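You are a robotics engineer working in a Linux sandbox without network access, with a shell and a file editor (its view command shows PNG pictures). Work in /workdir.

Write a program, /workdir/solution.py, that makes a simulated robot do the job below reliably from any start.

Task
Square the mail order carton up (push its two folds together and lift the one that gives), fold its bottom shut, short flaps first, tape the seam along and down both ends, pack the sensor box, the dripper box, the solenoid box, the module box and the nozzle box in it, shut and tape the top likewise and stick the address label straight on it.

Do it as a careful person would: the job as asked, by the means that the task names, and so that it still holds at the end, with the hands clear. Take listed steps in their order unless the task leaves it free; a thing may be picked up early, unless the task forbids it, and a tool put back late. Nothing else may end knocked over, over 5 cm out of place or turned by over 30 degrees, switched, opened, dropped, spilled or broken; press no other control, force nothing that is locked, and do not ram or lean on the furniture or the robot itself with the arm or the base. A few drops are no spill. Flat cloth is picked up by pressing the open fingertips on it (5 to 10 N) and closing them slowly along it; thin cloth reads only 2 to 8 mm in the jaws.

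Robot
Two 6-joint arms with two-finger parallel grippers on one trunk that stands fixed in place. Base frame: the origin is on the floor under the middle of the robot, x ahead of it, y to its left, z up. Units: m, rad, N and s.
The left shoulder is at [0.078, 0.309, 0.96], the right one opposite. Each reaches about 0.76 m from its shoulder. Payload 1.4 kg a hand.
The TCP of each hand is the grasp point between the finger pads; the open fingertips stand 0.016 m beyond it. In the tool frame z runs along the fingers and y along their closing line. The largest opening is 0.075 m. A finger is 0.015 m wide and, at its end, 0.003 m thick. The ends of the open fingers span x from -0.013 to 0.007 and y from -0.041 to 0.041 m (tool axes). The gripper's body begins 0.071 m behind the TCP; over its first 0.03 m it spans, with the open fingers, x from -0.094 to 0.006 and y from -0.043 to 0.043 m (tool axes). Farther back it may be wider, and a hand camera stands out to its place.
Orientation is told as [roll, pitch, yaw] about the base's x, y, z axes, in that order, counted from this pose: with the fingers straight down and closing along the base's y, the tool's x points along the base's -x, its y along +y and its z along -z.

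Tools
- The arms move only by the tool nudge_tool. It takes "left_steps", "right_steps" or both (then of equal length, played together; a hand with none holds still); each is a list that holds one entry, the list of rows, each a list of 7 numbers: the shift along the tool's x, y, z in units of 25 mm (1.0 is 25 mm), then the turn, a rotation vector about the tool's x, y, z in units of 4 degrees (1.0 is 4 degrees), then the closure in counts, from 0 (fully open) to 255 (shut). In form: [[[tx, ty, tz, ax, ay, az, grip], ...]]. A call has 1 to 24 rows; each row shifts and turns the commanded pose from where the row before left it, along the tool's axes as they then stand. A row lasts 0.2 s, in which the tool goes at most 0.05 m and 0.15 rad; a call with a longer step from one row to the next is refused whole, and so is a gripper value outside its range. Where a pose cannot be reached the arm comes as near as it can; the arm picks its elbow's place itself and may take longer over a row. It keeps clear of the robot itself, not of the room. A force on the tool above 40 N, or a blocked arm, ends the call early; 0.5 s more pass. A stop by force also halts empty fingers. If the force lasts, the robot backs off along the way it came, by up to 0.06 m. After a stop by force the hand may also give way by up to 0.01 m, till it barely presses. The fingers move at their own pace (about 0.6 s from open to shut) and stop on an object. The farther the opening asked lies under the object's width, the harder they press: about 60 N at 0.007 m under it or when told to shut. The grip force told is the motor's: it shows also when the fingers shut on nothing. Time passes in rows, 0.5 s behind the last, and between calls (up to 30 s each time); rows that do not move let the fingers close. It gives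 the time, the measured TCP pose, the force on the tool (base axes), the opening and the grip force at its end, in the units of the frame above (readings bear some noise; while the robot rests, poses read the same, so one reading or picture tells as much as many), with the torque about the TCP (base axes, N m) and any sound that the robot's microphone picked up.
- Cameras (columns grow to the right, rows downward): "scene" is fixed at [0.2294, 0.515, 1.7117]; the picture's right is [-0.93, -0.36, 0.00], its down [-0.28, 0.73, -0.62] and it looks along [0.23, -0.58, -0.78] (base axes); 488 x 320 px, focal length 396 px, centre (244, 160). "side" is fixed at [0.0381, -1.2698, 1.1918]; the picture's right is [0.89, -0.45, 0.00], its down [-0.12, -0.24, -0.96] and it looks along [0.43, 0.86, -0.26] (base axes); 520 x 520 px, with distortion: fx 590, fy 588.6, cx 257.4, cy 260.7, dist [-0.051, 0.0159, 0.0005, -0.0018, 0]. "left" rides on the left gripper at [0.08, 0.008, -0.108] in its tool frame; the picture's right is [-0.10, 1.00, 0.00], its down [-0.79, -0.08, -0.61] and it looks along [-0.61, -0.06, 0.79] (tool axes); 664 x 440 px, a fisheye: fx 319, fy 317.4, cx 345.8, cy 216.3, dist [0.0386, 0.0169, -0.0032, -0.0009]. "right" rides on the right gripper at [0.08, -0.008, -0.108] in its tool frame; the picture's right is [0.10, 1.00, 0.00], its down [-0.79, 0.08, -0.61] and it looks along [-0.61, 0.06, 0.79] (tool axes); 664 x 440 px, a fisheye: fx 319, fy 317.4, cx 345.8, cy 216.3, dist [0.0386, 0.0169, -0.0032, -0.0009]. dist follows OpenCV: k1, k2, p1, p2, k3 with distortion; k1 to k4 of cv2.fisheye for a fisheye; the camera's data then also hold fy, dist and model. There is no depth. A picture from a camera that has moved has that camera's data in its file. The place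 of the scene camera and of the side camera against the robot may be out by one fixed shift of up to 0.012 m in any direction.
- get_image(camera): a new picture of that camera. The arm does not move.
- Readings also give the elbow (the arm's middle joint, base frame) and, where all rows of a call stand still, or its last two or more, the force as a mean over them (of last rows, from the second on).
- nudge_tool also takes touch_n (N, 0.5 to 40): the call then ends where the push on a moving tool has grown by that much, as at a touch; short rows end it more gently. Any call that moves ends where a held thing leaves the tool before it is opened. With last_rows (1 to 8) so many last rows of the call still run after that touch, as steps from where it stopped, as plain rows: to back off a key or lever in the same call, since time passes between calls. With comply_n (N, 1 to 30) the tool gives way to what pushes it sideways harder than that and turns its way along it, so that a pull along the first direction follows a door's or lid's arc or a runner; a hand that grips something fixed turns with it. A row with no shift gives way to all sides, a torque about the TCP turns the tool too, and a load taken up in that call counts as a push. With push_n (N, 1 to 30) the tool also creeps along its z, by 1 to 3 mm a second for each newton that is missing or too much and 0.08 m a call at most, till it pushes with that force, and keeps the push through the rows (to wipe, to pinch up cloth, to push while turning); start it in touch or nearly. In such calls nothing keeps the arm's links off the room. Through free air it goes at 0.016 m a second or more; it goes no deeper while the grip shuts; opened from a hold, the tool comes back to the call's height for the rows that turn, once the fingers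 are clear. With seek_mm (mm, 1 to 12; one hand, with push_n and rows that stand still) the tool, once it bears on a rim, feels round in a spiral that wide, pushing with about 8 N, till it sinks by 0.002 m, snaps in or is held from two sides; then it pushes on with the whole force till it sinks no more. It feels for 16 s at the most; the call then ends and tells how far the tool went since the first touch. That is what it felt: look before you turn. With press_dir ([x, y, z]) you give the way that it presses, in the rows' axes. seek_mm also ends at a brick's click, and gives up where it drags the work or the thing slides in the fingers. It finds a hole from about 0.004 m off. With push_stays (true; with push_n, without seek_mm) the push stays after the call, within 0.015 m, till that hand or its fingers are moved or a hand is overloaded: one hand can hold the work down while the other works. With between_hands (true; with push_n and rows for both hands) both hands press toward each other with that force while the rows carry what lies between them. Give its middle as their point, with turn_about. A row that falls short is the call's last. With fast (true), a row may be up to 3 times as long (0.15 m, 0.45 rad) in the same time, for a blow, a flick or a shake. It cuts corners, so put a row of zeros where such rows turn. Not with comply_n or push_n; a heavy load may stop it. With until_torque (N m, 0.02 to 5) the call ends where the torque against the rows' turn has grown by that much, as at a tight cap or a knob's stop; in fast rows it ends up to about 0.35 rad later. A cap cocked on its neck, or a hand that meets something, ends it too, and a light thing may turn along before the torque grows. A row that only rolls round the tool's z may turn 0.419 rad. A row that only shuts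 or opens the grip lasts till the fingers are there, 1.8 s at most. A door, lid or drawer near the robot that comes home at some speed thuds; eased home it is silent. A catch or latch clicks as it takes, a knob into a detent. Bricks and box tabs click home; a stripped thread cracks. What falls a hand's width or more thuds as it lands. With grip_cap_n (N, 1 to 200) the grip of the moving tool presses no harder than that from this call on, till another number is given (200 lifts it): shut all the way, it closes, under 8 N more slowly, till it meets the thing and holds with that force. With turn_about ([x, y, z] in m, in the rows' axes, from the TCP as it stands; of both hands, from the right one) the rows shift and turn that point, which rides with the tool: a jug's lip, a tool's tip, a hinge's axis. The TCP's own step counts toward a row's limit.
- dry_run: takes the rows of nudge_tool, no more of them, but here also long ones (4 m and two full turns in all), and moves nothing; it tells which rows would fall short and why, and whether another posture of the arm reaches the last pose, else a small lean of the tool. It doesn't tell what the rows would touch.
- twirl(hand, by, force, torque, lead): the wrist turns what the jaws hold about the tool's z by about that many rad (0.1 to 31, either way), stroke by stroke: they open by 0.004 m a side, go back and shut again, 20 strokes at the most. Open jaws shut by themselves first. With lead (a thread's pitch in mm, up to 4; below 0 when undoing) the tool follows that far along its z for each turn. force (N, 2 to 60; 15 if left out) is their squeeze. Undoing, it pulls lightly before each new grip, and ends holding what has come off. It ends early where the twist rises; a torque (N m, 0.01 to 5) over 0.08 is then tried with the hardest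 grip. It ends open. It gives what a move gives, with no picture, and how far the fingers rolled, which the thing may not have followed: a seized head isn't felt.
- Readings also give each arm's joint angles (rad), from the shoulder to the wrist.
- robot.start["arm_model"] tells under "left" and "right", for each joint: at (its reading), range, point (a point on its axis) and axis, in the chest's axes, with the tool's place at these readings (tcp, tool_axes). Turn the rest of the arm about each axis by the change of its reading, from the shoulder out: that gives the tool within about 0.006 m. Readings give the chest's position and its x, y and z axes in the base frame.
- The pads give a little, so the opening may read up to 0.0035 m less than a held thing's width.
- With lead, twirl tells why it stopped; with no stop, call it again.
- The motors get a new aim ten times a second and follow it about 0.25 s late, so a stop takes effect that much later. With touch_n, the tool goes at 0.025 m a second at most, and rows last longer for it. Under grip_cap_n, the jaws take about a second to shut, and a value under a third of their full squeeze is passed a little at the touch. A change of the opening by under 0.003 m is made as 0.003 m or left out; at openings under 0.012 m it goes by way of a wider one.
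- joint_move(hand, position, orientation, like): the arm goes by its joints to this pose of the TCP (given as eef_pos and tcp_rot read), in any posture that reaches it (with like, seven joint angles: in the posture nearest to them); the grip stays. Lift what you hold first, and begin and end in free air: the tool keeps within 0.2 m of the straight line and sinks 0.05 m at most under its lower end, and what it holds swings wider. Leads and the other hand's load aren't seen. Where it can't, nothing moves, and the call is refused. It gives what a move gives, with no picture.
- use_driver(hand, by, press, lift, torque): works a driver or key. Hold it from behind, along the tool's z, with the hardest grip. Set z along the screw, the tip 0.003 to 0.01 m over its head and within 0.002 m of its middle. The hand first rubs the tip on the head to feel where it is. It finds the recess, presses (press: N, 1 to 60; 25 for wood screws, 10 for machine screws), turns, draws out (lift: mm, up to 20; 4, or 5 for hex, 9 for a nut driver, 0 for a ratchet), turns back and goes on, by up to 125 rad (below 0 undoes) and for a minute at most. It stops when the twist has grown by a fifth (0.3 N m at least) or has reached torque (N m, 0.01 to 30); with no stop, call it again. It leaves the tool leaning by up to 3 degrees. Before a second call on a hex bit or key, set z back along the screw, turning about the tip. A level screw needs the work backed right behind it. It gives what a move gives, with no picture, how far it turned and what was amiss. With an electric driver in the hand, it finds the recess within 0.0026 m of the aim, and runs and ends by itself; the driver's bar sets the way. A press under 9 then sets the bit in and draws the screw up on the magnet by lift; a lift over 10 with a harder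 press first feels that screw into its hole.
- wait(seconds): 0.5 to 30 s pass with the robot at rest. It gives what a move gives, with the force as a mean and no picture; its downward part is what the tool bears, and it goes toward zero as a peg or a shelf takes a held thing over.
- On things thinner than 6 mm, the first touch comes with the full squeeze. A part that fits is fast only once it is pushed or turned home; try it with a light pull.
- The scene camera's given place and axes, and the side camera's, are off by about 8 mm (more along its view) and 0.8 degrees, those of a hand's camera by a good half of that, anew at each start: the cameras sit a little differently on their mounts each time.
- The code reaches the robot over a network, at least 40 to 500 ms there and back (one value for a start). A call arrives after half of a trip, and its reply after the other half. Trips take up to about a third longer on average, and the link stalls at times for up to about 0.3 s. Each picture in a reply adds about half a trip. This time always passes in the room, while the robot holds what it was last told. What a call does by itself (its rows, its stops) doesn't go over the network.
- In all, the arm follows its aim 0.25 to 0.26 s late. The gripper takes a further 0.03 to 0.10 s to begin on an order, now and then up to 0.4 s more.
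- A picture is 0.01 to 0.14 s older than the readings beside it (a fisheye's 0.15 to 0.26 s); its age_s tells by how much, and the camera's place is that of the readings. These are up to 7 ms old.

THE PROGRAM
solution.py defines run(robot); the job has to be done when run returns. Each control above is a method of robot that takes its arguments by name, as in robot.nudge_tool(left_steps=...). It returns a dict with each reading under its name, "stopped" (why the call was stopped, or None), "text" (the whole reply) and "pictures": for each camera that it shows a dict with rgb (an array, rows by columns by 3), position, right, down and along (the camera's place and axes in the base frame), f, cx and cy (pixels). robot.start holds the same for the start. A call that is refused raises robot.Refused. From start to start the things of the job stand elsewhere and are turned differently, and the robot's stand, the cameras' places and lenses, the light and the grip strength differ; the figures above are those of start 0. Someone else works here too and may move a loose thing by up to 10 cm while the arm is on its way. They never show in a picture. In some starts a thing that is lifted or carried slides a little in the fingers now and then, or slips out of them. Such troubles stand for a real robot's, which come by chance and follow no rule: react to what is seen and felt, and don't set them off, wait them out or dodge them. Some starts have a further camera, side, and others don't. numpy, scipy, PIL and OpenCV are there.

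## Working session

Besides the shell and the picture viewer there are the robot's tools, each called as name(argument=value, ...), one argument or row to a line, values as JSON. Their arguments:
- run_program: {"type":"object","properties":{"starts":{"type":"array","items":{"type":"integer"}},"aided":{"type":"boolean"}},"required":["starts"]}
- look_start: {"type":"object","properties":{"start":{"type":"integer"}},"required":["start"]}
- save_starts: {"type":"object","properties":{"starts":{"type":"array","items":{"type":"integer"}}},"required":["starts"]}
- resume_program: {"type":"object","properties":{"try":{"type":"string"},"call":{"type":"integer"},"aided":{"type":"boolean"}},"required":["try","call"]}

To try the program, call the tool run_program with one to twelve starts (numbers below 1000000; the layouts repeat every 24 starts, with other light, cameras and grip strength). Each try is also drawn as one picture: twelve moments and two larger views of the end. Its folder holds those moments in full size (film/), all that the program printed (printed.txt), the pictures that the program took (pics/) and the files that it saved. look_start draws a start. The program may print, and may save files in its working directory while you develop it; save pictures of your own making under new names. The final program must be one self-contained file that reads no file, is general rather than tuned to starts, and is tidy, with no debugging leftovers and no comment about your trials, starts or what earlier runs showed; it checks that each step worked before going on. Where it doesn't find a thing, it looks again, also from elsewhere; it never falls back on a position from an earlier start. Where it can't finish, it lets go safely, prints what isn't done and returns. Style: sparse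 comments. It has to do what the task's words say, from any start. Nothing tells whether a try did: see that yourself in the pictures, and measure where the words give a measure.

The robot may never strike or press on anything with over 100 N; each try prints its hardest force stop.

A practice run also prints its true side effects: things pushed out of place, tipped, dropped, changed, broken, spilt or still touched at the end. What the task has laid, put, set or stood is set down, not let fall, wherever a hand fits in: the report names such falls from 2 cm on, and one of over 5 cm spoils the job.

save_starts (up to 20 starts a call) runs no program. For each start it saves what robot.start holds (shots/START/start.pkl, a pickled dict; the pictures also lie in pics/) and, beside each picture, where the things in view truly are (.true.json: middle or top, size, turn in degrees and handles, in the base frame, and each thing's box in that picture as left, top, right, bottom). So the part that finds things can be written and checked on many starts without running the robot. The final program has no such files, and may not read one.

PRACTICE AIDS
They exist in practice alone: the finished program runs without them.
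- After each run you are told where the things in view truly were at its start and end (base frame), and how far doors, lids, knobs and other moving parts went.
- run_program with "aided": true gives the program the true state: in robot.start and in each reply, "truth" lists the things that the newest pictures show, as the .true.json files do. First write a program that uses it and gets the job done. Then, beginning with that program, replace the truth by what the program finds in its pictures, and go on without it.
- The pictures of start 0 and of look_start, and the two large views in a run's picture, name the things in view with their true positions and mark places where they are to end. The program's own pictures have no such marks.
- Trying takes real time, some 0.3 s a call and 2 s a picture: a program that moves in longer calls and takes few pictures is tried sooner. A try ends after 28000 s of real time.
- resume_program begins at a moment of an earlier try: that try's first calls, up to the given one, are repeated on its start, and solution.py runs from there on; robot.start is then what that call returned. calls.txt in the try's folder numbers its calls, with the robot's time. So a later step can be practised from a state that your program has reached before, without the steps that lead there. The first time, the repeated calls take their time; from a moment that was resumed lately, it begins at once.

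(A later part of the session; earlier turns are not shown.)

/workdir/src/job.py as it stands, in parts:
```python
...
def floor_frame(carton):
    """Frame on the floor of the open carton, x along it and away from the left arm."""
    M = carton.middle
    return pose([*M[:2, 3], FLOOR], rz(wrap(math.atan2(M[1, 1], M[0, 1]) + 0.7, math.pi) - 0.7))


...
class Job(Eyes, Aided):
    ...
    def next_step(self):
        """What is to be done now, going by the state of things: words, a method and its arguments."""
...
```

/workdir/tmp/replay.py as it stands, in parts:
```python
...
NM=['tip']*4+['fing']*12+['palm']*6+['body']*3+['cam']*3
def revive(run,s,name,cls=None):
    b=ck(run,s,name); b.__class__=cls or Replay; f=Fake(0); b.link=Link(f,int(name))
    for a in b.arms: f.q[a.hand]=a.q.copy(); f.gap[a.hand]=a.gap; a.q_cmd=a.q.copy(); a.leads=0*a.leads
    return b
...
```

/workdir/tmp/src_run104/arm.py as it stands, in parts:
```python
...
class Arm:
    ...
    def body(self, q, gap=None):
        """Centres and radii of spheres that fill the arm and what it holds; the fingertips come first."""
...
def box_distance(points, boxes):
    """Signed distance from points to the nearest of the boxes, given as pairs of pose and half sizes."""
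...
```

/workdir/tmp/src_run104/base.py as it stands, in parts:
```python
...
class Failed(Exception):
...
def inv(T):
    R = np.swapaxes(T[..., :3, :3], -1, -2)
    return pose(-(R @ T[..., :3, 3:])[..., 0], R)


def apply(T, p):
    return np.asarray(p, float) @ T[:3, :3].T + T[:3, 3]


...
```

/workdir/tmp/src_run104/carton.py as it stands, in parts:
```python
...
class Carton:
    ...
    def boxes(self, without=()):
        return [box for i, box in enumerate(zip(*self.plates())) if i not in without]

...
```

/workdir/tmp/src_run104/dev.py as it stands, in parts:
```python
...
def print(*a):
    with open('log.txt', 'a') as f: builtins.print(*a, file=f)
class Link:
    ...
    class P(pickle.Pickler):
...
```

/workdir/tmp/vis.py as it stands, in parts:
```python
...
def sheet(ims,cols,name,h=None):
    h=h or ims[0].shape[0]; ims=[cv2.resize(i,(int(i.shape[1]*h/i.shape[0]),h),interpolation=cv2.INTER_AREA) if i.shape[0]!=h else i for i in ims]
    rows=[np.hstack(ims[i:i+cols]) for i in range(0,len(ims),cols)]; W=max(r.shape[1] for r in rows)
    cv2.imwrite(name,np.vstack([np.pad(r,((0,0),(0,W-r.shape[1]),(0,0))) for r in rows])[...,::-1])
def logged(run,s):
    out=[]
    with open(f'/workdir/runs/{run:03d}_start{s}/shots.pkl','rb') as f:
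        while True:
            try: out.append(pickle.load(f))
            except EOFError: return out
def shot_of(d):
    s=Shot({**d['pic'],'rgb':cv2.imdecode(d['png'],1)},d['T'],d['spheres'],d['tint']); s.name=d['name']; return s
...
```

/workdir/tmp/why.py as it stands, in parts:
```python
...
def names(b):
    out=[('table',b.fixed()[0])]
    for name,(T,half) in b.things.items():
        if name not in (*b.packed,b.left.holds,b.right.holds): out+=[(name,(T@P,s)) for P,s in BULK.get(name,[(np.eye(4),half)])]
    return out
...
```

```bash
cd /workdir && C=3 H=300 python3 tmp/sv.py 107 141:668 141:673-674 141:679 141:682 141:736; sed -n 150,412p src/arm.py
```

```text
    @property
    def miss(self):
        return norm(apply(self.T, self.point) - apply(self.goal, self.point))


def closure(gap):
    return float(np.clip(255 * (1 - gap / 0.075), 0, 255))


def between_joints(a, b, t):
    return a + (b - a) * t


def box_distance(points, boxes):
    """Signed distance from points to the nearest of the boxes, given as pairs of pose and half sizes."""
    nearest = np.full(points.shape[:-1], 1.0)
    for T, half in boxes:
        d = np.abs((points - T[:3, 3]) @ T[:3, :3]) - half
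        nearest = np.minimum(nearest, norm(np.maximum(d, 0)) + np.minimum(d.max(-1), 0))
    return nearest


class Robot:
    """Moves both arms along paths of true tool poses."""

    def __init__(self, link):
        self.link = link
        self.left, self.right = Arm("left"), Arm("right")
        self.arms = (self.left, self.right)
        self.rng = np.random.default_rng(0)
        self.heard = set()
        self.read(link.start)

    def other(self, arm):
        return self.right if arm is self.left else self.left

    def read(self, reply):
        for arm in self.arms:
            arm.read(reply)
        self.heard.update(re.findall(r"\b(?:rip|snap|thud)\b", reply.get("text", "")))
        return reply

    def sync(self, arm):
        """Sets the motors' aim to where the arm is."""
        arm.push, arm.wanted = None, np.clip(arm.q, Q_LO + 0.01, Q_HI - 0.01)
        T = fk(arm.hand, arm.wanted - arm.sag(arm.wanted))
        angles = Rot.from_matrix(T[:3, :3] @ DOWN).as_euler("xyz")
        try:
            self.read(self.link.joint_move(hand=arm.hand, position=T[:3, 3].tolist(), orientation=angles.tolist()))
            arm.q_cmd, arm.synced = ik(arm.hand, T)[0], True
        except self.link.Refused:
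            print('   sync refused')  #dev
            arm.q_cmd, arm.synced = arm.q, False
        arm.goal = arm.T

    def play(self, paths, hold=1, grips=None):
        """Plays joint paths of equal length, one entry a row."""
        aims = {arm: np.vstack([arm.q_cmd, arm.commands(qs)]) for arm, qs in paths.items()}
        count = len(next(iter(aims.values())))
        parts = np.ones(count - 1)
        for arm, qs in aims.items():
            T = fk(arm.hand, qs)
            D = inv(T[:-1]) @ T[1:]
            parts = np.maximum(parts, np.ceil(np.maximum(norm(D[:, :3, 3]) / 0.044, norm(logr(D[:, :3, :3])) / 0.13)))
        at = np.r_[np.concatenate([i + np.arange(n) / n for i, n in enumerate(parts)]), [count - 1] * (hold + 1)]
        rows = {}
        for arm, qs in aims.items():
            aims[arm] = np.array([np.interp(at, np.arange(count), joint) for joint in qs.T]).T
            T = fk(arm.hand, aims[arm])
            D = inv(T[:-1]) @ T[1:]
            rows[arm] = np.c_[D[:, :3, 3] / 0.025, logr(D[:, :3, :3]) / (4 * D2R), np.full(len(D), arm.grip)]
            if grips and arm in grips:
                rows[arm][-hold - 2:, 6] = arm.grip = closure(grips[arm])
        for k in range(0, len(at) - 1, 24):
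            reply = self.read(self.link.nudge_tool(**{a.hand + "_steps": [rows[a][k:k + 24].tolist()] for a in rows}))
            for arm in rows:
                arm.q_cmd = aims[arm][k + 1:k + 25][-1]
            if reply["stopped"] or "short" in reply["text"]:
                print("stopped:", reply["stopped"], [l[:200] for l in reply["text"].split("\n") if "short" in l], [(a.hand, a.q.round(2), a.force) for a in rows])  #dev
                for arm in self.arms:
                    self.sync(arm)
                raise Failed("a move was stopped")

    def follow(self, ways, speed=0.12, hold=1, grips=None):
        """Moves through tool poses on straight lines; two hands go through their lists in step."""
        ways = {arm: [arm.goal, *np.reshape(w, (-1, 4, 4))] for arm, w in ways.items()}
        poses = {arm: [] for arm in ways}
        for i in range(1, max(len(w) for w in ways.values())):
            legs = {arm: (w[min(i, len(w)) - 1], w[min(i, len(w) - 1)]) for arm, w in ways.items()}
            n = max(1, *(math.ceil(max(d, a / 4) / speed / 0.2 - 0.1) for d, a in (apart(*g) for g in legs.values())))
            for arm, (A, B) in legs.items():
                poses[arm] += [between(A, B, (k + 1) / n) for k in range(n)]
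        paths = {}
        for arm, w in poses.items():
            paths[arm], margin = arm.solve(np.array(w))
            if margin.min() < -0.2:
                raise Failed("a pose is out of the %s arm's reach" % arm.hand)
            if margin.min() < 0: print('   reach', arm.hand, margin.min().round(2), paths[arm][margin.argmin()])  #dev
        for arm, w in ways.items():
            arm.goal = w[-1]
        return self.play(paths, hold, grips)

    def creep(self, ways, speed, pushes=None):
        """Goes through tool poses one by one, and makes up at each for what the fingertips were off by at the last."""
        offs = {arm: np.zeros(3) for arm in ways}
        for k, poses in enumerate(zip(*ways.values())):
            for arm in pushes or ():
                arm.push = pushes[arm][k]
            self.follow({arm: pose(offs[arm]) @ T for arm, T in zip(ways, poses)}, speed, hold=2)
            print('      creep', *[((arm.tip - apply(T, arm.point)) * 1e3).round().astype(int) for arm, T in zip(ways, poses)])  #dev
            for arm, T in zip(ways, poses):
                offs[arm] = np.clip(offs[arm] + 0.6 * (apply(T, arm.point) - arm.tip), -0.015, 0.015)

    def settle(self, *arms, hold=2):
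        """Takes up what is left between the tools and their goals."""
        return self.play({arm: [arm.solve(arm.goal)[0]] for arm in arms}, hold)

    def realign(self, arm):
        """Clears what the motors' aim has strayed by."""
        print('   astray', self.link.n, arm.hand, np.round(apart(fk(arm.hand, arm.wanted), fk(arm.hand, arm.q)), 3), arm.wanted - arm.q, arm.force)  #dev
        goal = arm.goal
        self.sync(arm)
        arm.goal = goal

    def refine(self, *arms, within=0.0015):
        """Brings tools that touch nothing close to their goals."""
        for _ in range(3):
            arms = [arm for arm in arms if arm.miss > within]
            if not arms:
                break
            for arm in arms:
                if arm.astray:
                    self.realign(arm)
                else:
                    arm.learn(0.8)
            self.settle(*arms, hold=1)

    def jaws(self, gaps, **options):
        for arm, gap in gaps.items():
            arm.grip = closure(gap)
        self.read(self.link.nudge_tool(**{a.hand + "_steps": [[[0.0] * 6 + [a.grip]] * 2] for a in gaps}, **options))

    def rooms(self, arm, q, avoid, touch=(), gap=None, partner=True):
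        """Room between each sphere of the arm and the boxes to avoid, those that its fingertips may touch, and the other arm."""
        centres, radii = arm.body(q, gap)
        far = box_distance(centres, avoid)
        if len(avoid):
            hand = centres[..., :-11, :]
            own = np.minimum(norm(hand - arm.base + 0.01 * EZ) - 0.078, norm(hand[..., None, :] - centres[..., None, -3:, :]).min(-1) - 0.04)
            far[..., :-11] = np.minimum(far[..., :-11], own)
            far[..., :-3] = np.minimum(far[..., :-3], box_distance(centres[..., :-3, :], TRUNK))
        far[..., 4:] = np.minimum(far[..., 4:], box_distance(centres[..., 4:, :], touch) + 0.006)
        if partner is not False:
            other = self.other(arm)
            spots, size = other.body(other.q if partner is True else partner)
            d = (centres ** 2).sum(-1)[..., None] + (spots ** 2).sum(-1) - 2 * centres @ spots.T
            far = np.minimum(far, (np.sqrt(np.maximum(d, 0)) - size).min(-1) - 0.01)
        return far - radii

    def clearance(self, arm, q, avoid, touch=(), gap=None, partner=True):
        return self.rooms(arm, q, avoid, touch, gap, partner).min(-1)

    def rate(self, arm, options, avoid, touch=(), gap=None, partner=True, keep=600, cost=0.0):
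        """Scores rows of tool poses by their worst joint margin and room; 1 is ample, below 0 won't do."""
        q, margin = arm.solve(options)
        score = np.minimum(margin.min(-1) / 0.2, 1)
        best = np.argsort(cost - score)[:keep]
        best = best[score[best] > -0.5]
        room = np.full(len(score), -9.0)
        room[best] = self.clearance(arm, q[best], avoid, touch, gap, partner).min(-1) / 0.015
        return np.where(score > -0.5, np.minimum(score, room), score - 9)

    def choose(self, arm, options, avoid, touch=(), gap=None, partner=True, cost=0.0, what="a move"):
        score = self.rate(arm, options, avoid, touch, gap, partner, cost=cost)
        k = np.argmax(score + 2 * np.minimum(score - 0.1, 0) - cost - 10 * (score < -0.3))
        if score[k] < 0.6: print('   tight', what, arm.hand, score[k].round(2), arm.solve(options[k])[1].min().round(2))  #dev
        if score[k] < -0.3:
            raise Failed("the %s arm has no posture for %s" % (arm.hand, what))
        return k

    def thread(self, arm, options, avoid, touch, gap, partner=None, cost=0.0, what="a move"):
        """Picks one tool pose for each waypoint, so that all have room and each lies near the one before."""
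        layers = []
        for k, poses in enumerate(options):
            score = self.rate(arm, poses[:, None], avoid[k], touch[k], gap, False if partner is None else partner[k], 900)
            price = np.broadcast_to(cost, options.shape[:2])[k] + 2 * (1 - score) ** 2
            best = np.argsort(price)[:400]
            q, total, back = arm.solve(poses[best])[0], price[best], None
            if layers:
                step = ((q[:, None] - layers[-1][1]) ** 2).sum(-1)
                sums = layers[-1][2] + 2 * step + 4 * step ** 2
                total, back = total + sums.min(1), sums.argmin(1)
            layers.append((best, q, total, back, score[best]))
        i, way, worst = layers[-1][2].argmin(), [], 1.0
        for poses, (best, _, _, back, score) in zip(options[::-1], layers[::-1]):
            way.append(poses[best[i]])
            worst, i = min(worst, score[i]), i if back is None else back[i]
        if worst < 0.3: print('   tight', what, arm.hand, round(worst, 2))  #dev
        if worst < -0.4:
            raise Failed("the %s arm has no posture for %s" % (arm.hand, what))
        return np.array(way[::-1])

    def route(self, arm, end, avoid, gap):
        """Joint waypoints to the end that keep clear of things, from two trees grown toward each other."""
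        ends = np.array([arm.q, end])
        own = self.rooms(arm, ends, avoid, gap=gap)
        if own[1].min() < -0.008:
            raise Failed("the %s arm's place is taken" % arm.hand)

        def advance(a, b):
            qs = a + (b - a) * np.linspace(0, 1, 3 + int(np.abs(b - a).max() / 0.05))[:, None]
            near = np.abs(qs[:, None] - ends).max(-1)[..., None]
            need = np.minimum(room, (np.minimum(own, room) - 0.003 + 0.05 * near).min(1))
            blocked = np.flatnonzero(np.any(self.rooms(arm, qs, avoid, gap=gap) < need, 1))
            return (b, True) if not len(blocked) else (qs[max(0, blocked[0] - 2)], False)

        def extend(tree, q):
            parent = min(tree, key=lambda node: norm(node[-1] - q))
            q, arrived = advance(parent[-1], q)
            if arrived or norm(q - parent[-1]) > 0.05:
                tree.append(parent + [q])
                return tree[-1], arrived
            return parent, False

        for room in (0.025, 0.016, 0.009, 0.003):
            if advance(*ends)[1]:
                return [end]
            trees = [[[q]] for q in ends]
            for i in range(300):
                side = i % 2
                q = between_joints(ends[side], ends[1 - side], self.rng.random() ** 2)
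                q = q + self.rng.normal(size=6) * [0.3, 0.4, 0.4, 0.4, 0.3, 0.3] + [0, -0.3, 0, 0, 0, 0]
                first = extend(trees[side], np.clip(q, Q_LO + 0.1, Q_HI - 0.1))[0]
                second, met = extend(trees[1 - side], first[-1])
                if met:
                    path = (first + second[-2::-1])[::1 - 2 * side]
                    for _ in range(40):
                        (j, s), (k, t) = (divmod(x, 1) for x in np.sort(self.rng.random(2)) * (len(path) - 1))
                        j, k = int(j), int(k)
                        a, b = between_joints(*path[j:j + 2], s), between_joints(*path[k:k + 2], t)
                        if k > j and advance(a, b)[1]:
                            path = path[:j + 1] + [a, b] + path[k + 1:]
                    return path[1:]
        raise Failed("the %s arm finds no free way" % arm.hand)

    def go(self, arm, T, avoid, gap=None, hold=1):
        """Moves to a tool pose by the joints, round whatever is in the way, the slower the nearer."""
        if arm.astray:
            self.realign(arm)
        end = np.clip(arm.solve(T)[0], Q_LO + 0.02, Q_HI - 0.02)
        early = gap is not None and self.clearance(arm, arm.q, avoid, gap=gap) > 0.008
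        corners = np.array([arm.q] + self.route(arm, end, avoid, gap if early else arm.gap))
        if early:
            arm.grip = closure(gap)
        path = np.vstack([*(np.linspace(a, b, 1 + int(norm(b - a) / 0.04), endpoint=False) for a, b in zip(corners, corners[1:])), end])
        pace = np.clip(0.04 + 2.2 * self.clearance(arm, path[1:], avoid), 0.06, 0.14)
        rows = np.r_[0, np.cumsum(np.abs(np.diff(path, axis=0)).max(-1) / pace + 1e-6)]
        at = np.linspace(0, rows[-1], math.ceil(rows[-1]) + 1)[1:]
        arm.goal = T
        self.play({arm: np.array([np.interp(at, rows, joint) for joint in path.T]).T}, hold, None if gap is None else {arm: gap})
        if arm.astray:
            self.realign(arm)
            self.settle(arm)
```

View /workdir/tmp/o.png

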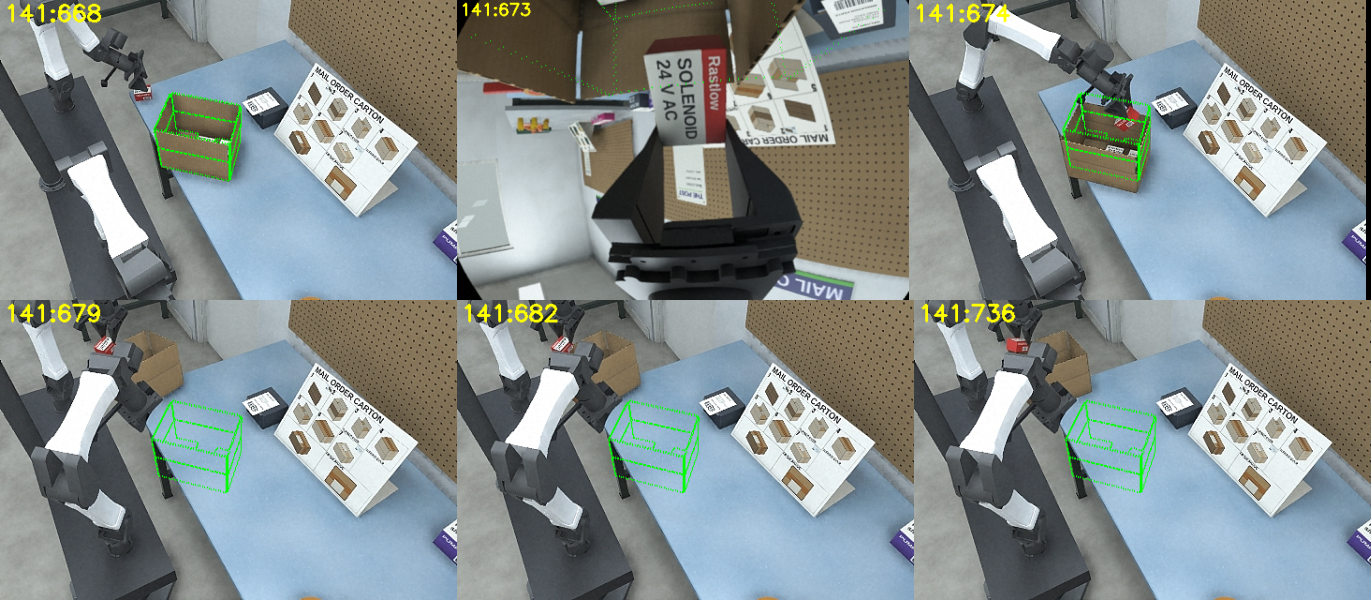

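```bash
cd /workdir && sed -n 1,150p src/arm.py; cat tmp/replay.py; sed -n 1,60p tmp/fake.py
```

```text
# ---------------------------------------------------------------- arms
LEADS = np.array([[0.0] * 6, [0.006, 0.025, 0.017, 0.022, 0.018, 0.016], [-0.006, -0.028, -0.027, -0.023, -0.018, -0.016]])
FINE = np.array([0.0015, 0.0015, 0.002, 0.003, 0.004, 0.006])
STIFF = np.array([80.0, 80.0, 80.0, 10.0, 10.0, 10.0])
# calibration: joint zeros, camera mount, sag per N m, gear play, arm mount
CAL_MEAN = np.r_[np.zeros(12), 0, 0.0004, 0.0004, 0.008, 0.012, 0, -0.003, -0.001, -0.0006, -0.0013, -0.0017, -0.0015,
                 0, 0, -0.003, -0.002, -0.015, 0]
CAL_SIGMA = np.r_[0.008, 0.02, 0.025, 0.05, 0.035, 0.06, [0.003] * 3, [0.005] * 3, 1e-4, 0.0008, 0.001, 0.002, 0.003,
                  1e-4, [0.0007] * 6, [0.012] * 2, 0.005, 0.004, 0.008, 0.002]
# spheres (x, y, z, radius) that fill a finger, counted from its pad, and the rest of the hand
FINGER = np.array([[0, 0.002, 0.012, 0.004], [-0.003, 0.003, -0.002, 0.007], [-0.008, 0.006, -0.02, 0.011],
                   [-0.014, 0.008, -0.037, 0.014], [-0.009, 0.011, -0.055, 0.014], [-0.036, 0.008, -0.052, 0.015],
                   [-0.06, 0.006, -0.058, 0.012], [-0.084, 0.004, -0.061, 0.010]])
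FINGER_HULL = np.array([[x, y * w, -0.074] for x, w in ((0.005, 0.024), (-0.094, 0.01)) for y in (-1, 1)])
PALM = np.array([[x, y, -0.083, 0.02] for x in (-0.012, -0.044, -0.076) for y in (-0.026, 0.026)]
                + [[-0.044, 0, z, 0.033] for z in (-0.11, -0.14, -0.172)]
                + [[x, 0, -0.129, 0.01] for x in (0.003, 0.021, 0.039, 0.057)] + [[0.088, 0, -0.122, 0.02]])
TRUNK = [(pose([0.045, 0, 0.865]), np.array([0.13, 0.425, 0.045])), (pose([-0.04, 0, 1.3]), np.array([0.05, 0.05, 0.45]))]


def camera_mount(hand):
    s = SIDE[hand]
    along = unit([-0.609, -0.0595 * s, 0.791])
    return pose([0.0797, 0.0083 * s, -0.108], frame(along, x=[-0.0975 * s, 0.9952, 0.0005]))


def load_torques(points, axes, at, force):
    return (np.cross(axes, at[..., None, :] - points) * force).sum(-1)


def weight_torques(hand, q, load=None):
    """Joint torques from the arm's own weight and from a held load (mass, place in the tool's frame)."""
    pts, axes, T = chain(hand, q)
    p1, p2, p3, p4 = np.moveaxis(pts, -2, 0)[1:5]
    parts = [(1, (p1 + p2) / 2, 1.0), (2, p2 * 0.55 + p3 * 0.45, 1.0), (3, (p3 + p4) / 2, 0.45), (4, p4, 0.4),
             (5, p4 + T[..., :3, 2] * 0.07, 0.65)]
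    if load:
        parts.append((5, T[..., :3, 3] + T[..., :3, :3] @ load[1], load[0]))
    return sum(load_torques(pts, axes, p, -9.81 * m * EZ) * (np.arange(6) <= j) for j, p, m in parts)


def arm_mount(hand, cal):
    base = pose([0.06, 0.3 * SIDE[hand], 0.92])
    return base @ small(cal[24:30]) @ inv(base)


def true_pose(hand, cal, q, tau, play):
    return arm_mount(hand, cal) @ fk(hand, q + cal[:6] + cal[12:18] * tau + cal[18:24] * play)


class Arm:
    def __init__(self, hand):
        self.hand, self.side = hand, SIDE[hand]
        self.base = np.array([0.06, 0.3 * self.side, 0.96])
        self.cal = CAL_MEAN.copy()
        self.grip, self.gap = 0.0, 0.075
        self.load = self.push = self.holds = self.held = None
        self.point = TIP * EZ
        self.q = self.q_cmd = self.wanted = self.goal = None
        self.synced = False
        self.play, self.way = np.zeros(6), np.zeros(6, int)
        self.leads = LEADS.copy()
        self.force = np.zeros(3)

    def read(self, reply):
        q = joints_of(self.hand, reply[self.hand + "_joint angles"])
        if self.q is not None:
            self.play = np.clip(self.play + (q - self.q) / 0.004, -1, 1)
        self.q = q
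        self.gap = reply[self.hand + "_finger_gap"]
        self.force = np.array(reply[self.hand + "_contact_force"])

    def state(self):
        return self.q, weight_torques(self.hand, self.q, self.load) + self.push_torques(self.q), self.play

    def push_torques(self, q):
        if self.push is None:
            return 0.0
        pts, axes, T = chain(self.hand, q)
        return load_torques(pts, axes, T[..., :3, 3] + T[..., :3, :3] @ self.point, -self.push)

    def at(self, q):
        return true_pose(self.hand, self.cal, q, weight_torques(self.hand, q, self.load), 0.0)

    @property
    def T(self):
        return true_pose(self.hand, self.cal, *self.state())

    @property
    def tip(self):
        return apply(self.T, self.point)

    @property
    def mount(self):
        return camera_mount(self.hand) @ small(self.cal[6:12])

    def release(self):
        self.load = self.holds = self.held = None

    def heading(self, p):
        return math.atan2(p[1] - self.base[1], p[0] - self.base[0])

    def solve(self, T):
        """Joint readings at which the tool truly has this pose, and their margin to the limits."""
        q, stretch = ik(self.hand, inv(arm_mount(self.hand, self.cal)) @ T)
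        q = q - self.cal[:6] - self.cal[12:18] * (weight_torques(self.hand, q, self.load) + self.push_torques(q))
        return q, np.minimum(np.minimum(q - Q_LO, Q_HI - q).min(-1), 8 * (stretch - 0.004))

    def body(self, q, gap=None):
        """Centres and radii of spheres that fill the arm and what it holds; the fingertips come first."""
        pts, axes, T = chain(self.hand, q + self.cal[:6] + self.cal[12:18] * weight_torques(self.hand, q, self.load))
        finger = FINGER + [0, (self.gap if gap is None else gap) / 2, 0, 0]
        local = [np.stack([finger, finger * [1, -1, 1, 1]], 1).reshape(-1, 4), PALM]
        local = np.vstack(local + ([] if self.held is None else [self.held]))
        p1, p2, p3, p4 = np.moveaxis(pts, -2, 0)[1:5]
        knee = p2 + FORE_UP * unit(np.cross(p3 - p2, axes[..., 1, :]))
        links = [(p4 - 0.062 * axes[..., 4, :], 0.042), (p3, 0.046), (p2, 0.056), (knee, 0.046)]
        links += [(p3 + (knee - p3) * t, 0.032) for t in (0.2, 0.4, 0.6, 0.8)]
        links += [(p1 + (p2 - p1) * t, 0.045) for t in (0.25, 0.5, 0.75)]
        centres = np.concatenate([local[:, :3] @ np.swapaxes(T[..., :3, :3], -1, -2) + T[..., None, :3, 3],
                                  np.stack([p for p, _ in links], -2)], -2)
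        return apply(arm_mount(self.hand, self.cal), centres), np.r_[local[:, 3], [r for _, r in links]]

    def sag(self, q):
        return (weight_torques(self.hand, q, self.load) - weight_torques(self.hand, q) + self.push_torques(q)) / STIFF

    def commands(self, qs):
        """Motor aims that lead the wanted joint path by the friction's lag and by the give under load and push."""
        qs = np.array(qs)
        leads, here = [], self.q
        for q in qs:
            moves = np.abs(q - here) > FINE
            self.way = np.where(moves, np.sign(q - here), self.way).astype(int)
            here = np.where(moves, q, here)
            leads.append(self.leads[self.way, np.arange(6)])
        self.wanted = qs[-1]
        return np.clip(qs + leads - self.sag(qs), Q_LO + 0.005, Q_HI - 0.005)

    def learn(self, gain):
        """Corrects the leads by what a move through free air has left over."""
        self.leads[self.way, np.arange(6)] += gain * np.clip(self.wanted - self.q, -0.02, 0.02)
        self.leads = np.clip(self.leads, LEADS - 0.025, LEADS + 0.025)

    @property
    def astray(self):
        return bool(np.any(np.array(apart(fk(self.hand, self.wanted), fk(self.hand, self.q))) > [0.017, 0.06]))

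    @property
# re-plans a step offline from a checkpoint and prints the room along each played path
import sys; sys.path.insert(0,'/workdir/tmp')
from fake import *
from builtins import print as P
NM=['tip']*4+['fing']*12+['palm']*6+['body']*3+['cam']*3
def revive(run,s,name,cls=None):
    b=ck(run,s,name); b.__class__=cls or Replay; f=Fake(0); b.link=Link(f,int(name))
    for a in b.arms: f.q[a.hand]=a.q.copy(); f.gap[a.hand]=a.gap; a.q_cmd=a.q.copy(); a.leads=0*a.leads
    return b
class Replay(Ideal):
    def play(b,paths,hold=1,grips=None):
        for arm,qs in paths.items():
            qs=np.vstack([arm.q,qs]); c,r=arm.body(qs); d=box_distance(c,b.carton.boxes())-r
            k=d.argmin(1); names=NM+['held']*(len(r)-39)+['link']*11
            P(' ',b.link.n,arm.hand,'gap %.3f'%arm.gap,'room',' '.join('%d%s'%(d[i,j]*1e3,names[j][0]) for i,j in enumerate(k)))
        return super().play(paths,hold,grips)
    def confirm(b,*a): raise Failed('confirm')
if __name__=='__main__':
    os.makedirs('/workdir/tmp/rp',exist_ok=True)
    for spec in sys.argv[1:]:
        os.chdir('/workdir'); b=revive(*[int(x) for x in spec.split(':')[:2]],spec.split(':')[2]); os.chdir('/workdir/tmp/rp'); open('log.txt','w')
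        w,m,*a=b.next_step(); P(spec,w)
        try: m(*a)
        except Failed as e: P('  ',e)
# offline stand-in: ideal arms, things are where the program believes
import sys,json,glob,os; sys.path.insert(0,'/workdir/tmp')
from vis import *
import solution
class Fake:
    class Refused(Exception): pass
    def __init__(self,s=0):
        self.start=pickle.load(open(f'/workdir/shots/{s}/start.pkl','rb')); self.start.pop('truth',None)
        self.q={h:joints_of(h,self.start[h+'_joint angles']) for h in SIDE}; self.gap={h:0.075 for h in SIDE}; self.t=0; self.stop=0
    def reply(self):
        r={'stopped':None,'text':'','time_s':self.t}
        for h,q in self.q.items():
            s=-SIDE[h]; r[h+'_joint angles']=[s*q[0],q[1],0,q[2]+math.pi/2,q[3]+math.pi/2,s*q[4]+math.pi/2,s*q[5]]
            r[h+'_finger_gap']=self.gap[h]; r[h+'_contact_force']=[0,0,0]
        return r
    def joint_move(self,**k): return self.reply()
    def wait(self,**k): return self.reply()
    def nudge_tool(self,**k):
        for h in SIDE:
            if h+'_steps' in k:
                T=fk(h,self.q[h])
                for r in k[h+'_steps'][0]: T=T@pose(np.array(r[:3])*0.025,rotv(np.array(r[3:6])*4*D2R)); self.gap[h]=max(0.075*(1-r[6]/255),self.stop if r[6]==255 and (k.get('grip_cap_n') or self.gap[h]==self.stop) else 0)
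                self.q[h]=ik(h,T)[0]; n=len(k[h+'_steps'][0])
        self.t+=0.2*n+0.9
        return self.reply()
class Ideal(Job):
    def setup(b,s):
        os.chdir('/workdir'); T=truth(s); sh=list(start_shots(s).values()); os.makedirs(f'/workdir/tmp/fk{s}',exist_ok=True); os.chdir(f'/workdir/tmp/fk{s}'); open('log.txt','w')
        b.carton=Carton(true_carton(T)); b.calibrated=True; b.unknown=[]
        for a in b.arms: a.leads=0*a.leads; b.sync(a)
        for n,v in BOXES.items():
            t=T.get(n+' box'); b.things[n]=(pose(t['centre'],rz(t['yaw']*D2R)),np.array(v[1])/2) if t else find_box(sh,n,*AREAS[n])[:2]
        t=T['address label']; b.things['feeder']=pose(t['centre'],rz((t['yaw']+90)*D2R)),np.zeros(3)
        b.things['gun']=find_gun(sh,*(AREAS['gun'] if s!=13 else ((0.58,-0.53),0.08)))[:2]; P,h,share=find_board(sh,*AREAS['board'])
        b.things['board']=(P if share>0.4 else pose([0.8,-0.3,TABLE])),h
        b.edge=find_edge(sh,grid((0,),np.linspace(-0.75,0.3,40),(TABLE,)).T,EX,np.arange(0.15,0.5,0.01)); r=-find_edge(sh,grid(np.linspace(0.4,0.75,20),(0,),(TABLE,)).T,-EY,np.arange(-0.8,-0.25,0.01)); b.rims=r-1.4,r
        solution.print('edge',b.edge,r,'gun',b.things['gun'][0][:2,3],'board',P[:2,3],share)
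    def shoot(b,*c): return [None]
    def seek(b,name,shots=()): pass
    def glance(b,arm,name): b.link.robot.stop=0.02 if name=='gun' else 2*b.things[name][1][1]; return np.eye(4)
    def pinch(b,arm,f): b.link.robot.stop=0; super().pinch(arm,f)
    def take_label(b): b.link.robot.stop=0; super().take_label()
    def confirm(b,*a): pass
    def see_carton(b,*arms): b.look(b.carton.middle[:3,3]+0.04*EZ*b.carton.stands,0.38,arms)
    def aid_step(b,words): solution.print('[%d %.0fs] == %s'%(b.link.n,b.link.t,words))
    def roll(b,S,along,up,tilt,push=(0,0),speed=0.04):
        b.follow({b.right:b.rolling(S,along,up,tilt)},speed); end=LONG/2+CARD; b.heard|={'rip'}
        return along+0.02*(0.003<up<0.01 and along<-end),up-0.02*(along>end+0.005)
    def check_gun(b):
        gun=b.right.T@inv(b.grasp); b.view_along(b.left, apply(gun, HANDLE[0][:3, 3]), gun[:3, :3] @ [0, 0.92, 0.4], (0.2, 0.25, 0.3), (0, 15, 30), 'looking at the tape gun')
    def tape_shows(b): return True
    def is_gone(b,*a): return False
    def aid_note(b,*a): pass
solution.label_share=lambda s,P: np.float64(P[2,3]>0.83); solution.fit_label=lambda s,P: P
solution.LEADS[:]=0; solution.STIFF[:]=1e9
if __name__=='__main__':
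    for s in map(int,sys.argv[1:]):
        b=Ideal(Link(Fake(s))); b.setup(s); guarded(b); L=open('log.txt').read().split('\n')
        builtins.print(s,L[-2],*[l for l in L if l.startswith(("Couldn","Gave",'  File')) or 'Error' in l][:6],sep='\n   ',flush=True)
```

```bash
cd /workdir && ./mk.sh exp24.py && cat > tmp/c7.py <<'E'
import sys; sys.path.insert(0,'/workdir/tmp')
from replay import *
import replay
replay.NM[:]=['tip']*4+['fing']*12+['palm']*6+['body']*3+['stalk']*4+['cam']
class R2(Ideal):
    def play(b,paths,hold=1,grips=None):
        for arm,qs in paths.items():
            qs=np.vstack([arm.q,qs]); c,r=arm.body(qs); d=box_distance(c,b.carton.boxes())-r
            k=d.argmin(1); names=NM+['held']*(len(r)-41)+['link']*11; F=floor_frame(b.carton)
            P(' ',b.link.n,arm.hand,'room',' '.join('%d%s'%(d[i,j]*1e3,names[j][0]) for i,j in enumerate(k)))
            P('   cam',' '.join(str((apply(inv(F),x)*1e3).round().astype(int)) for x in c[::2,29]))
        return super().play(paths,hold,grips)
    def confirm(b,*a): raise Failed('confirm')
    def see_carton(b,*a): raise Failed('see')
for n in ('663','674'):
    os.chdir('/workdir'); b=revive(107,141,n,R2); os.chdir('/workdir/tmp/rp'); b.link.robot.stop=0.04
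    w,m,*a=b.next_step(); P(n,w,b.left.q,b.left.force)
    try: m(*a)
    except Failed as e: P('  ',e)
E
python3 tmp/c7.py; grep -n "HIGH_LONG\b.*=\|FLAP.*=" src/carton.py src/base.py | head -3
```

```text
663 pack the solenoid box [-0.728  0.576 -0.402 -0.918  0.058  0.009] [ 0.8 -0.4 -2.8]
  663 left room 64t 43t 42t 30t 29t 45t 61f 70f 89f 111f 135f 156f 174f 186f
   cam [-94   0 272] [-118   69  259] [-149  121  244] [-199  172  220] [-273  206  168] [-353  209  122] [-422  183   85]
  664 left room 178f 178f 178f 178f 178f 178f
   cam [-441  169   75] [-441  169   60] [-441  169   40]
  666 left room 191f 191f 191f 191f
   cam [-441  169   30] [-441  169   60]
  667 left room 191f 170f 147f 120f 93f 68f 54f 32h 27h 32h 43h 44h
   cam [-441  169   75] [-370  202  110] [-284  201  148] [-200  165  191] [-142  112  228] [-99  45 241]
   confirm
674 look things over [-0.74   0.436 -0.046 -1.372  0.063  0.005] [-5.   4.8 -2.3]
   see
src/carton.py:6:HIGH_LONG, HIGH_SHORT, FLAP, SLOT = 0.0505, 0.047, 0.0865, 0.002
```

```bash
cd /workdir && sed -i "s/b.link.robot.stop=0.04/b.link.robot.stop=b.left.gap if n=='674' else 0.04/; s/c\[::2,29\]/c[::2,0]/; s/'   cam'/'   tip'/" tmp/c7.py && python3 tmp/c7.py | tail -5; python3 - <<'E'
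import sys; sys.path.insert(0,'/workdir/tmp')
from vis import *
from builtins import print
L=logged(107,141); ims=[]
for d in L:
    if d['n'] in (673,674,678,679,681): 
        print(d['n'],d['name'],d['t'],d['tools']['left'][:3,3],d['goals']['left'][:3,3],d['states']['left'][0],d['gaps'])
        if d['n'] in (674,678,679,681):
            im=shot_of(d).rgb; ims.append(cv2.resize(im[:220,:330],None,fx=2,fy=2,interpolation=cv2.INTER_CUBIC) if d['name']=='scene' else im)
sheet(ims,2,'tmp/o.png')
E
```

```text
   confirm
674 look things over [-0.74   0.436 -0.046 -1.372  0.063  0.005] [-5.   4.8 -2.3]
  675 left room 35h 29h 38h 76h 115h 151h 191h 230h 265f 297f 327f 338l
   tip [ 61  63 226] [  4 164 230] [-94 263 221] [-209  320  215] [-326  335  213] [-430  312  215]
   see
673 left 1455.8 [ 0.465 -0.074  0.981] [ 0.475 -0.073  0.985] [-0.74   0.436 -0.046 -1.372  0.063  0.005] [0.0443, 0.0]
674 scene 1455.8 [ 0.465 -0.074  0.981] [ 0.475 -0.073  0.985] [-0.74   0.436 -0.046 -1.372  0.063  0.005] [0.0443, 0.0]
678 right 1468.9 [0.281 0.451 0.975] [0.279 0.453 0.976] [ 0.607 -0.002  0.251 -0.444  0.042  0.005] [0.0443, 0.0]
679 scene 1468.9 [0.281 0.451 0.975] [0.279 0.453 0.976] [ 0.607 -0.002  0.251 -0.444  0.042  0.005] [0.0443, 0.0]
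681 right 1474.0 [0.28  0.451 0.975] [0.279 0.453 0.976] [ 0.607 -0.002  0.251 -0.442  0.042  0.005] [0.0443, 0.0]
```

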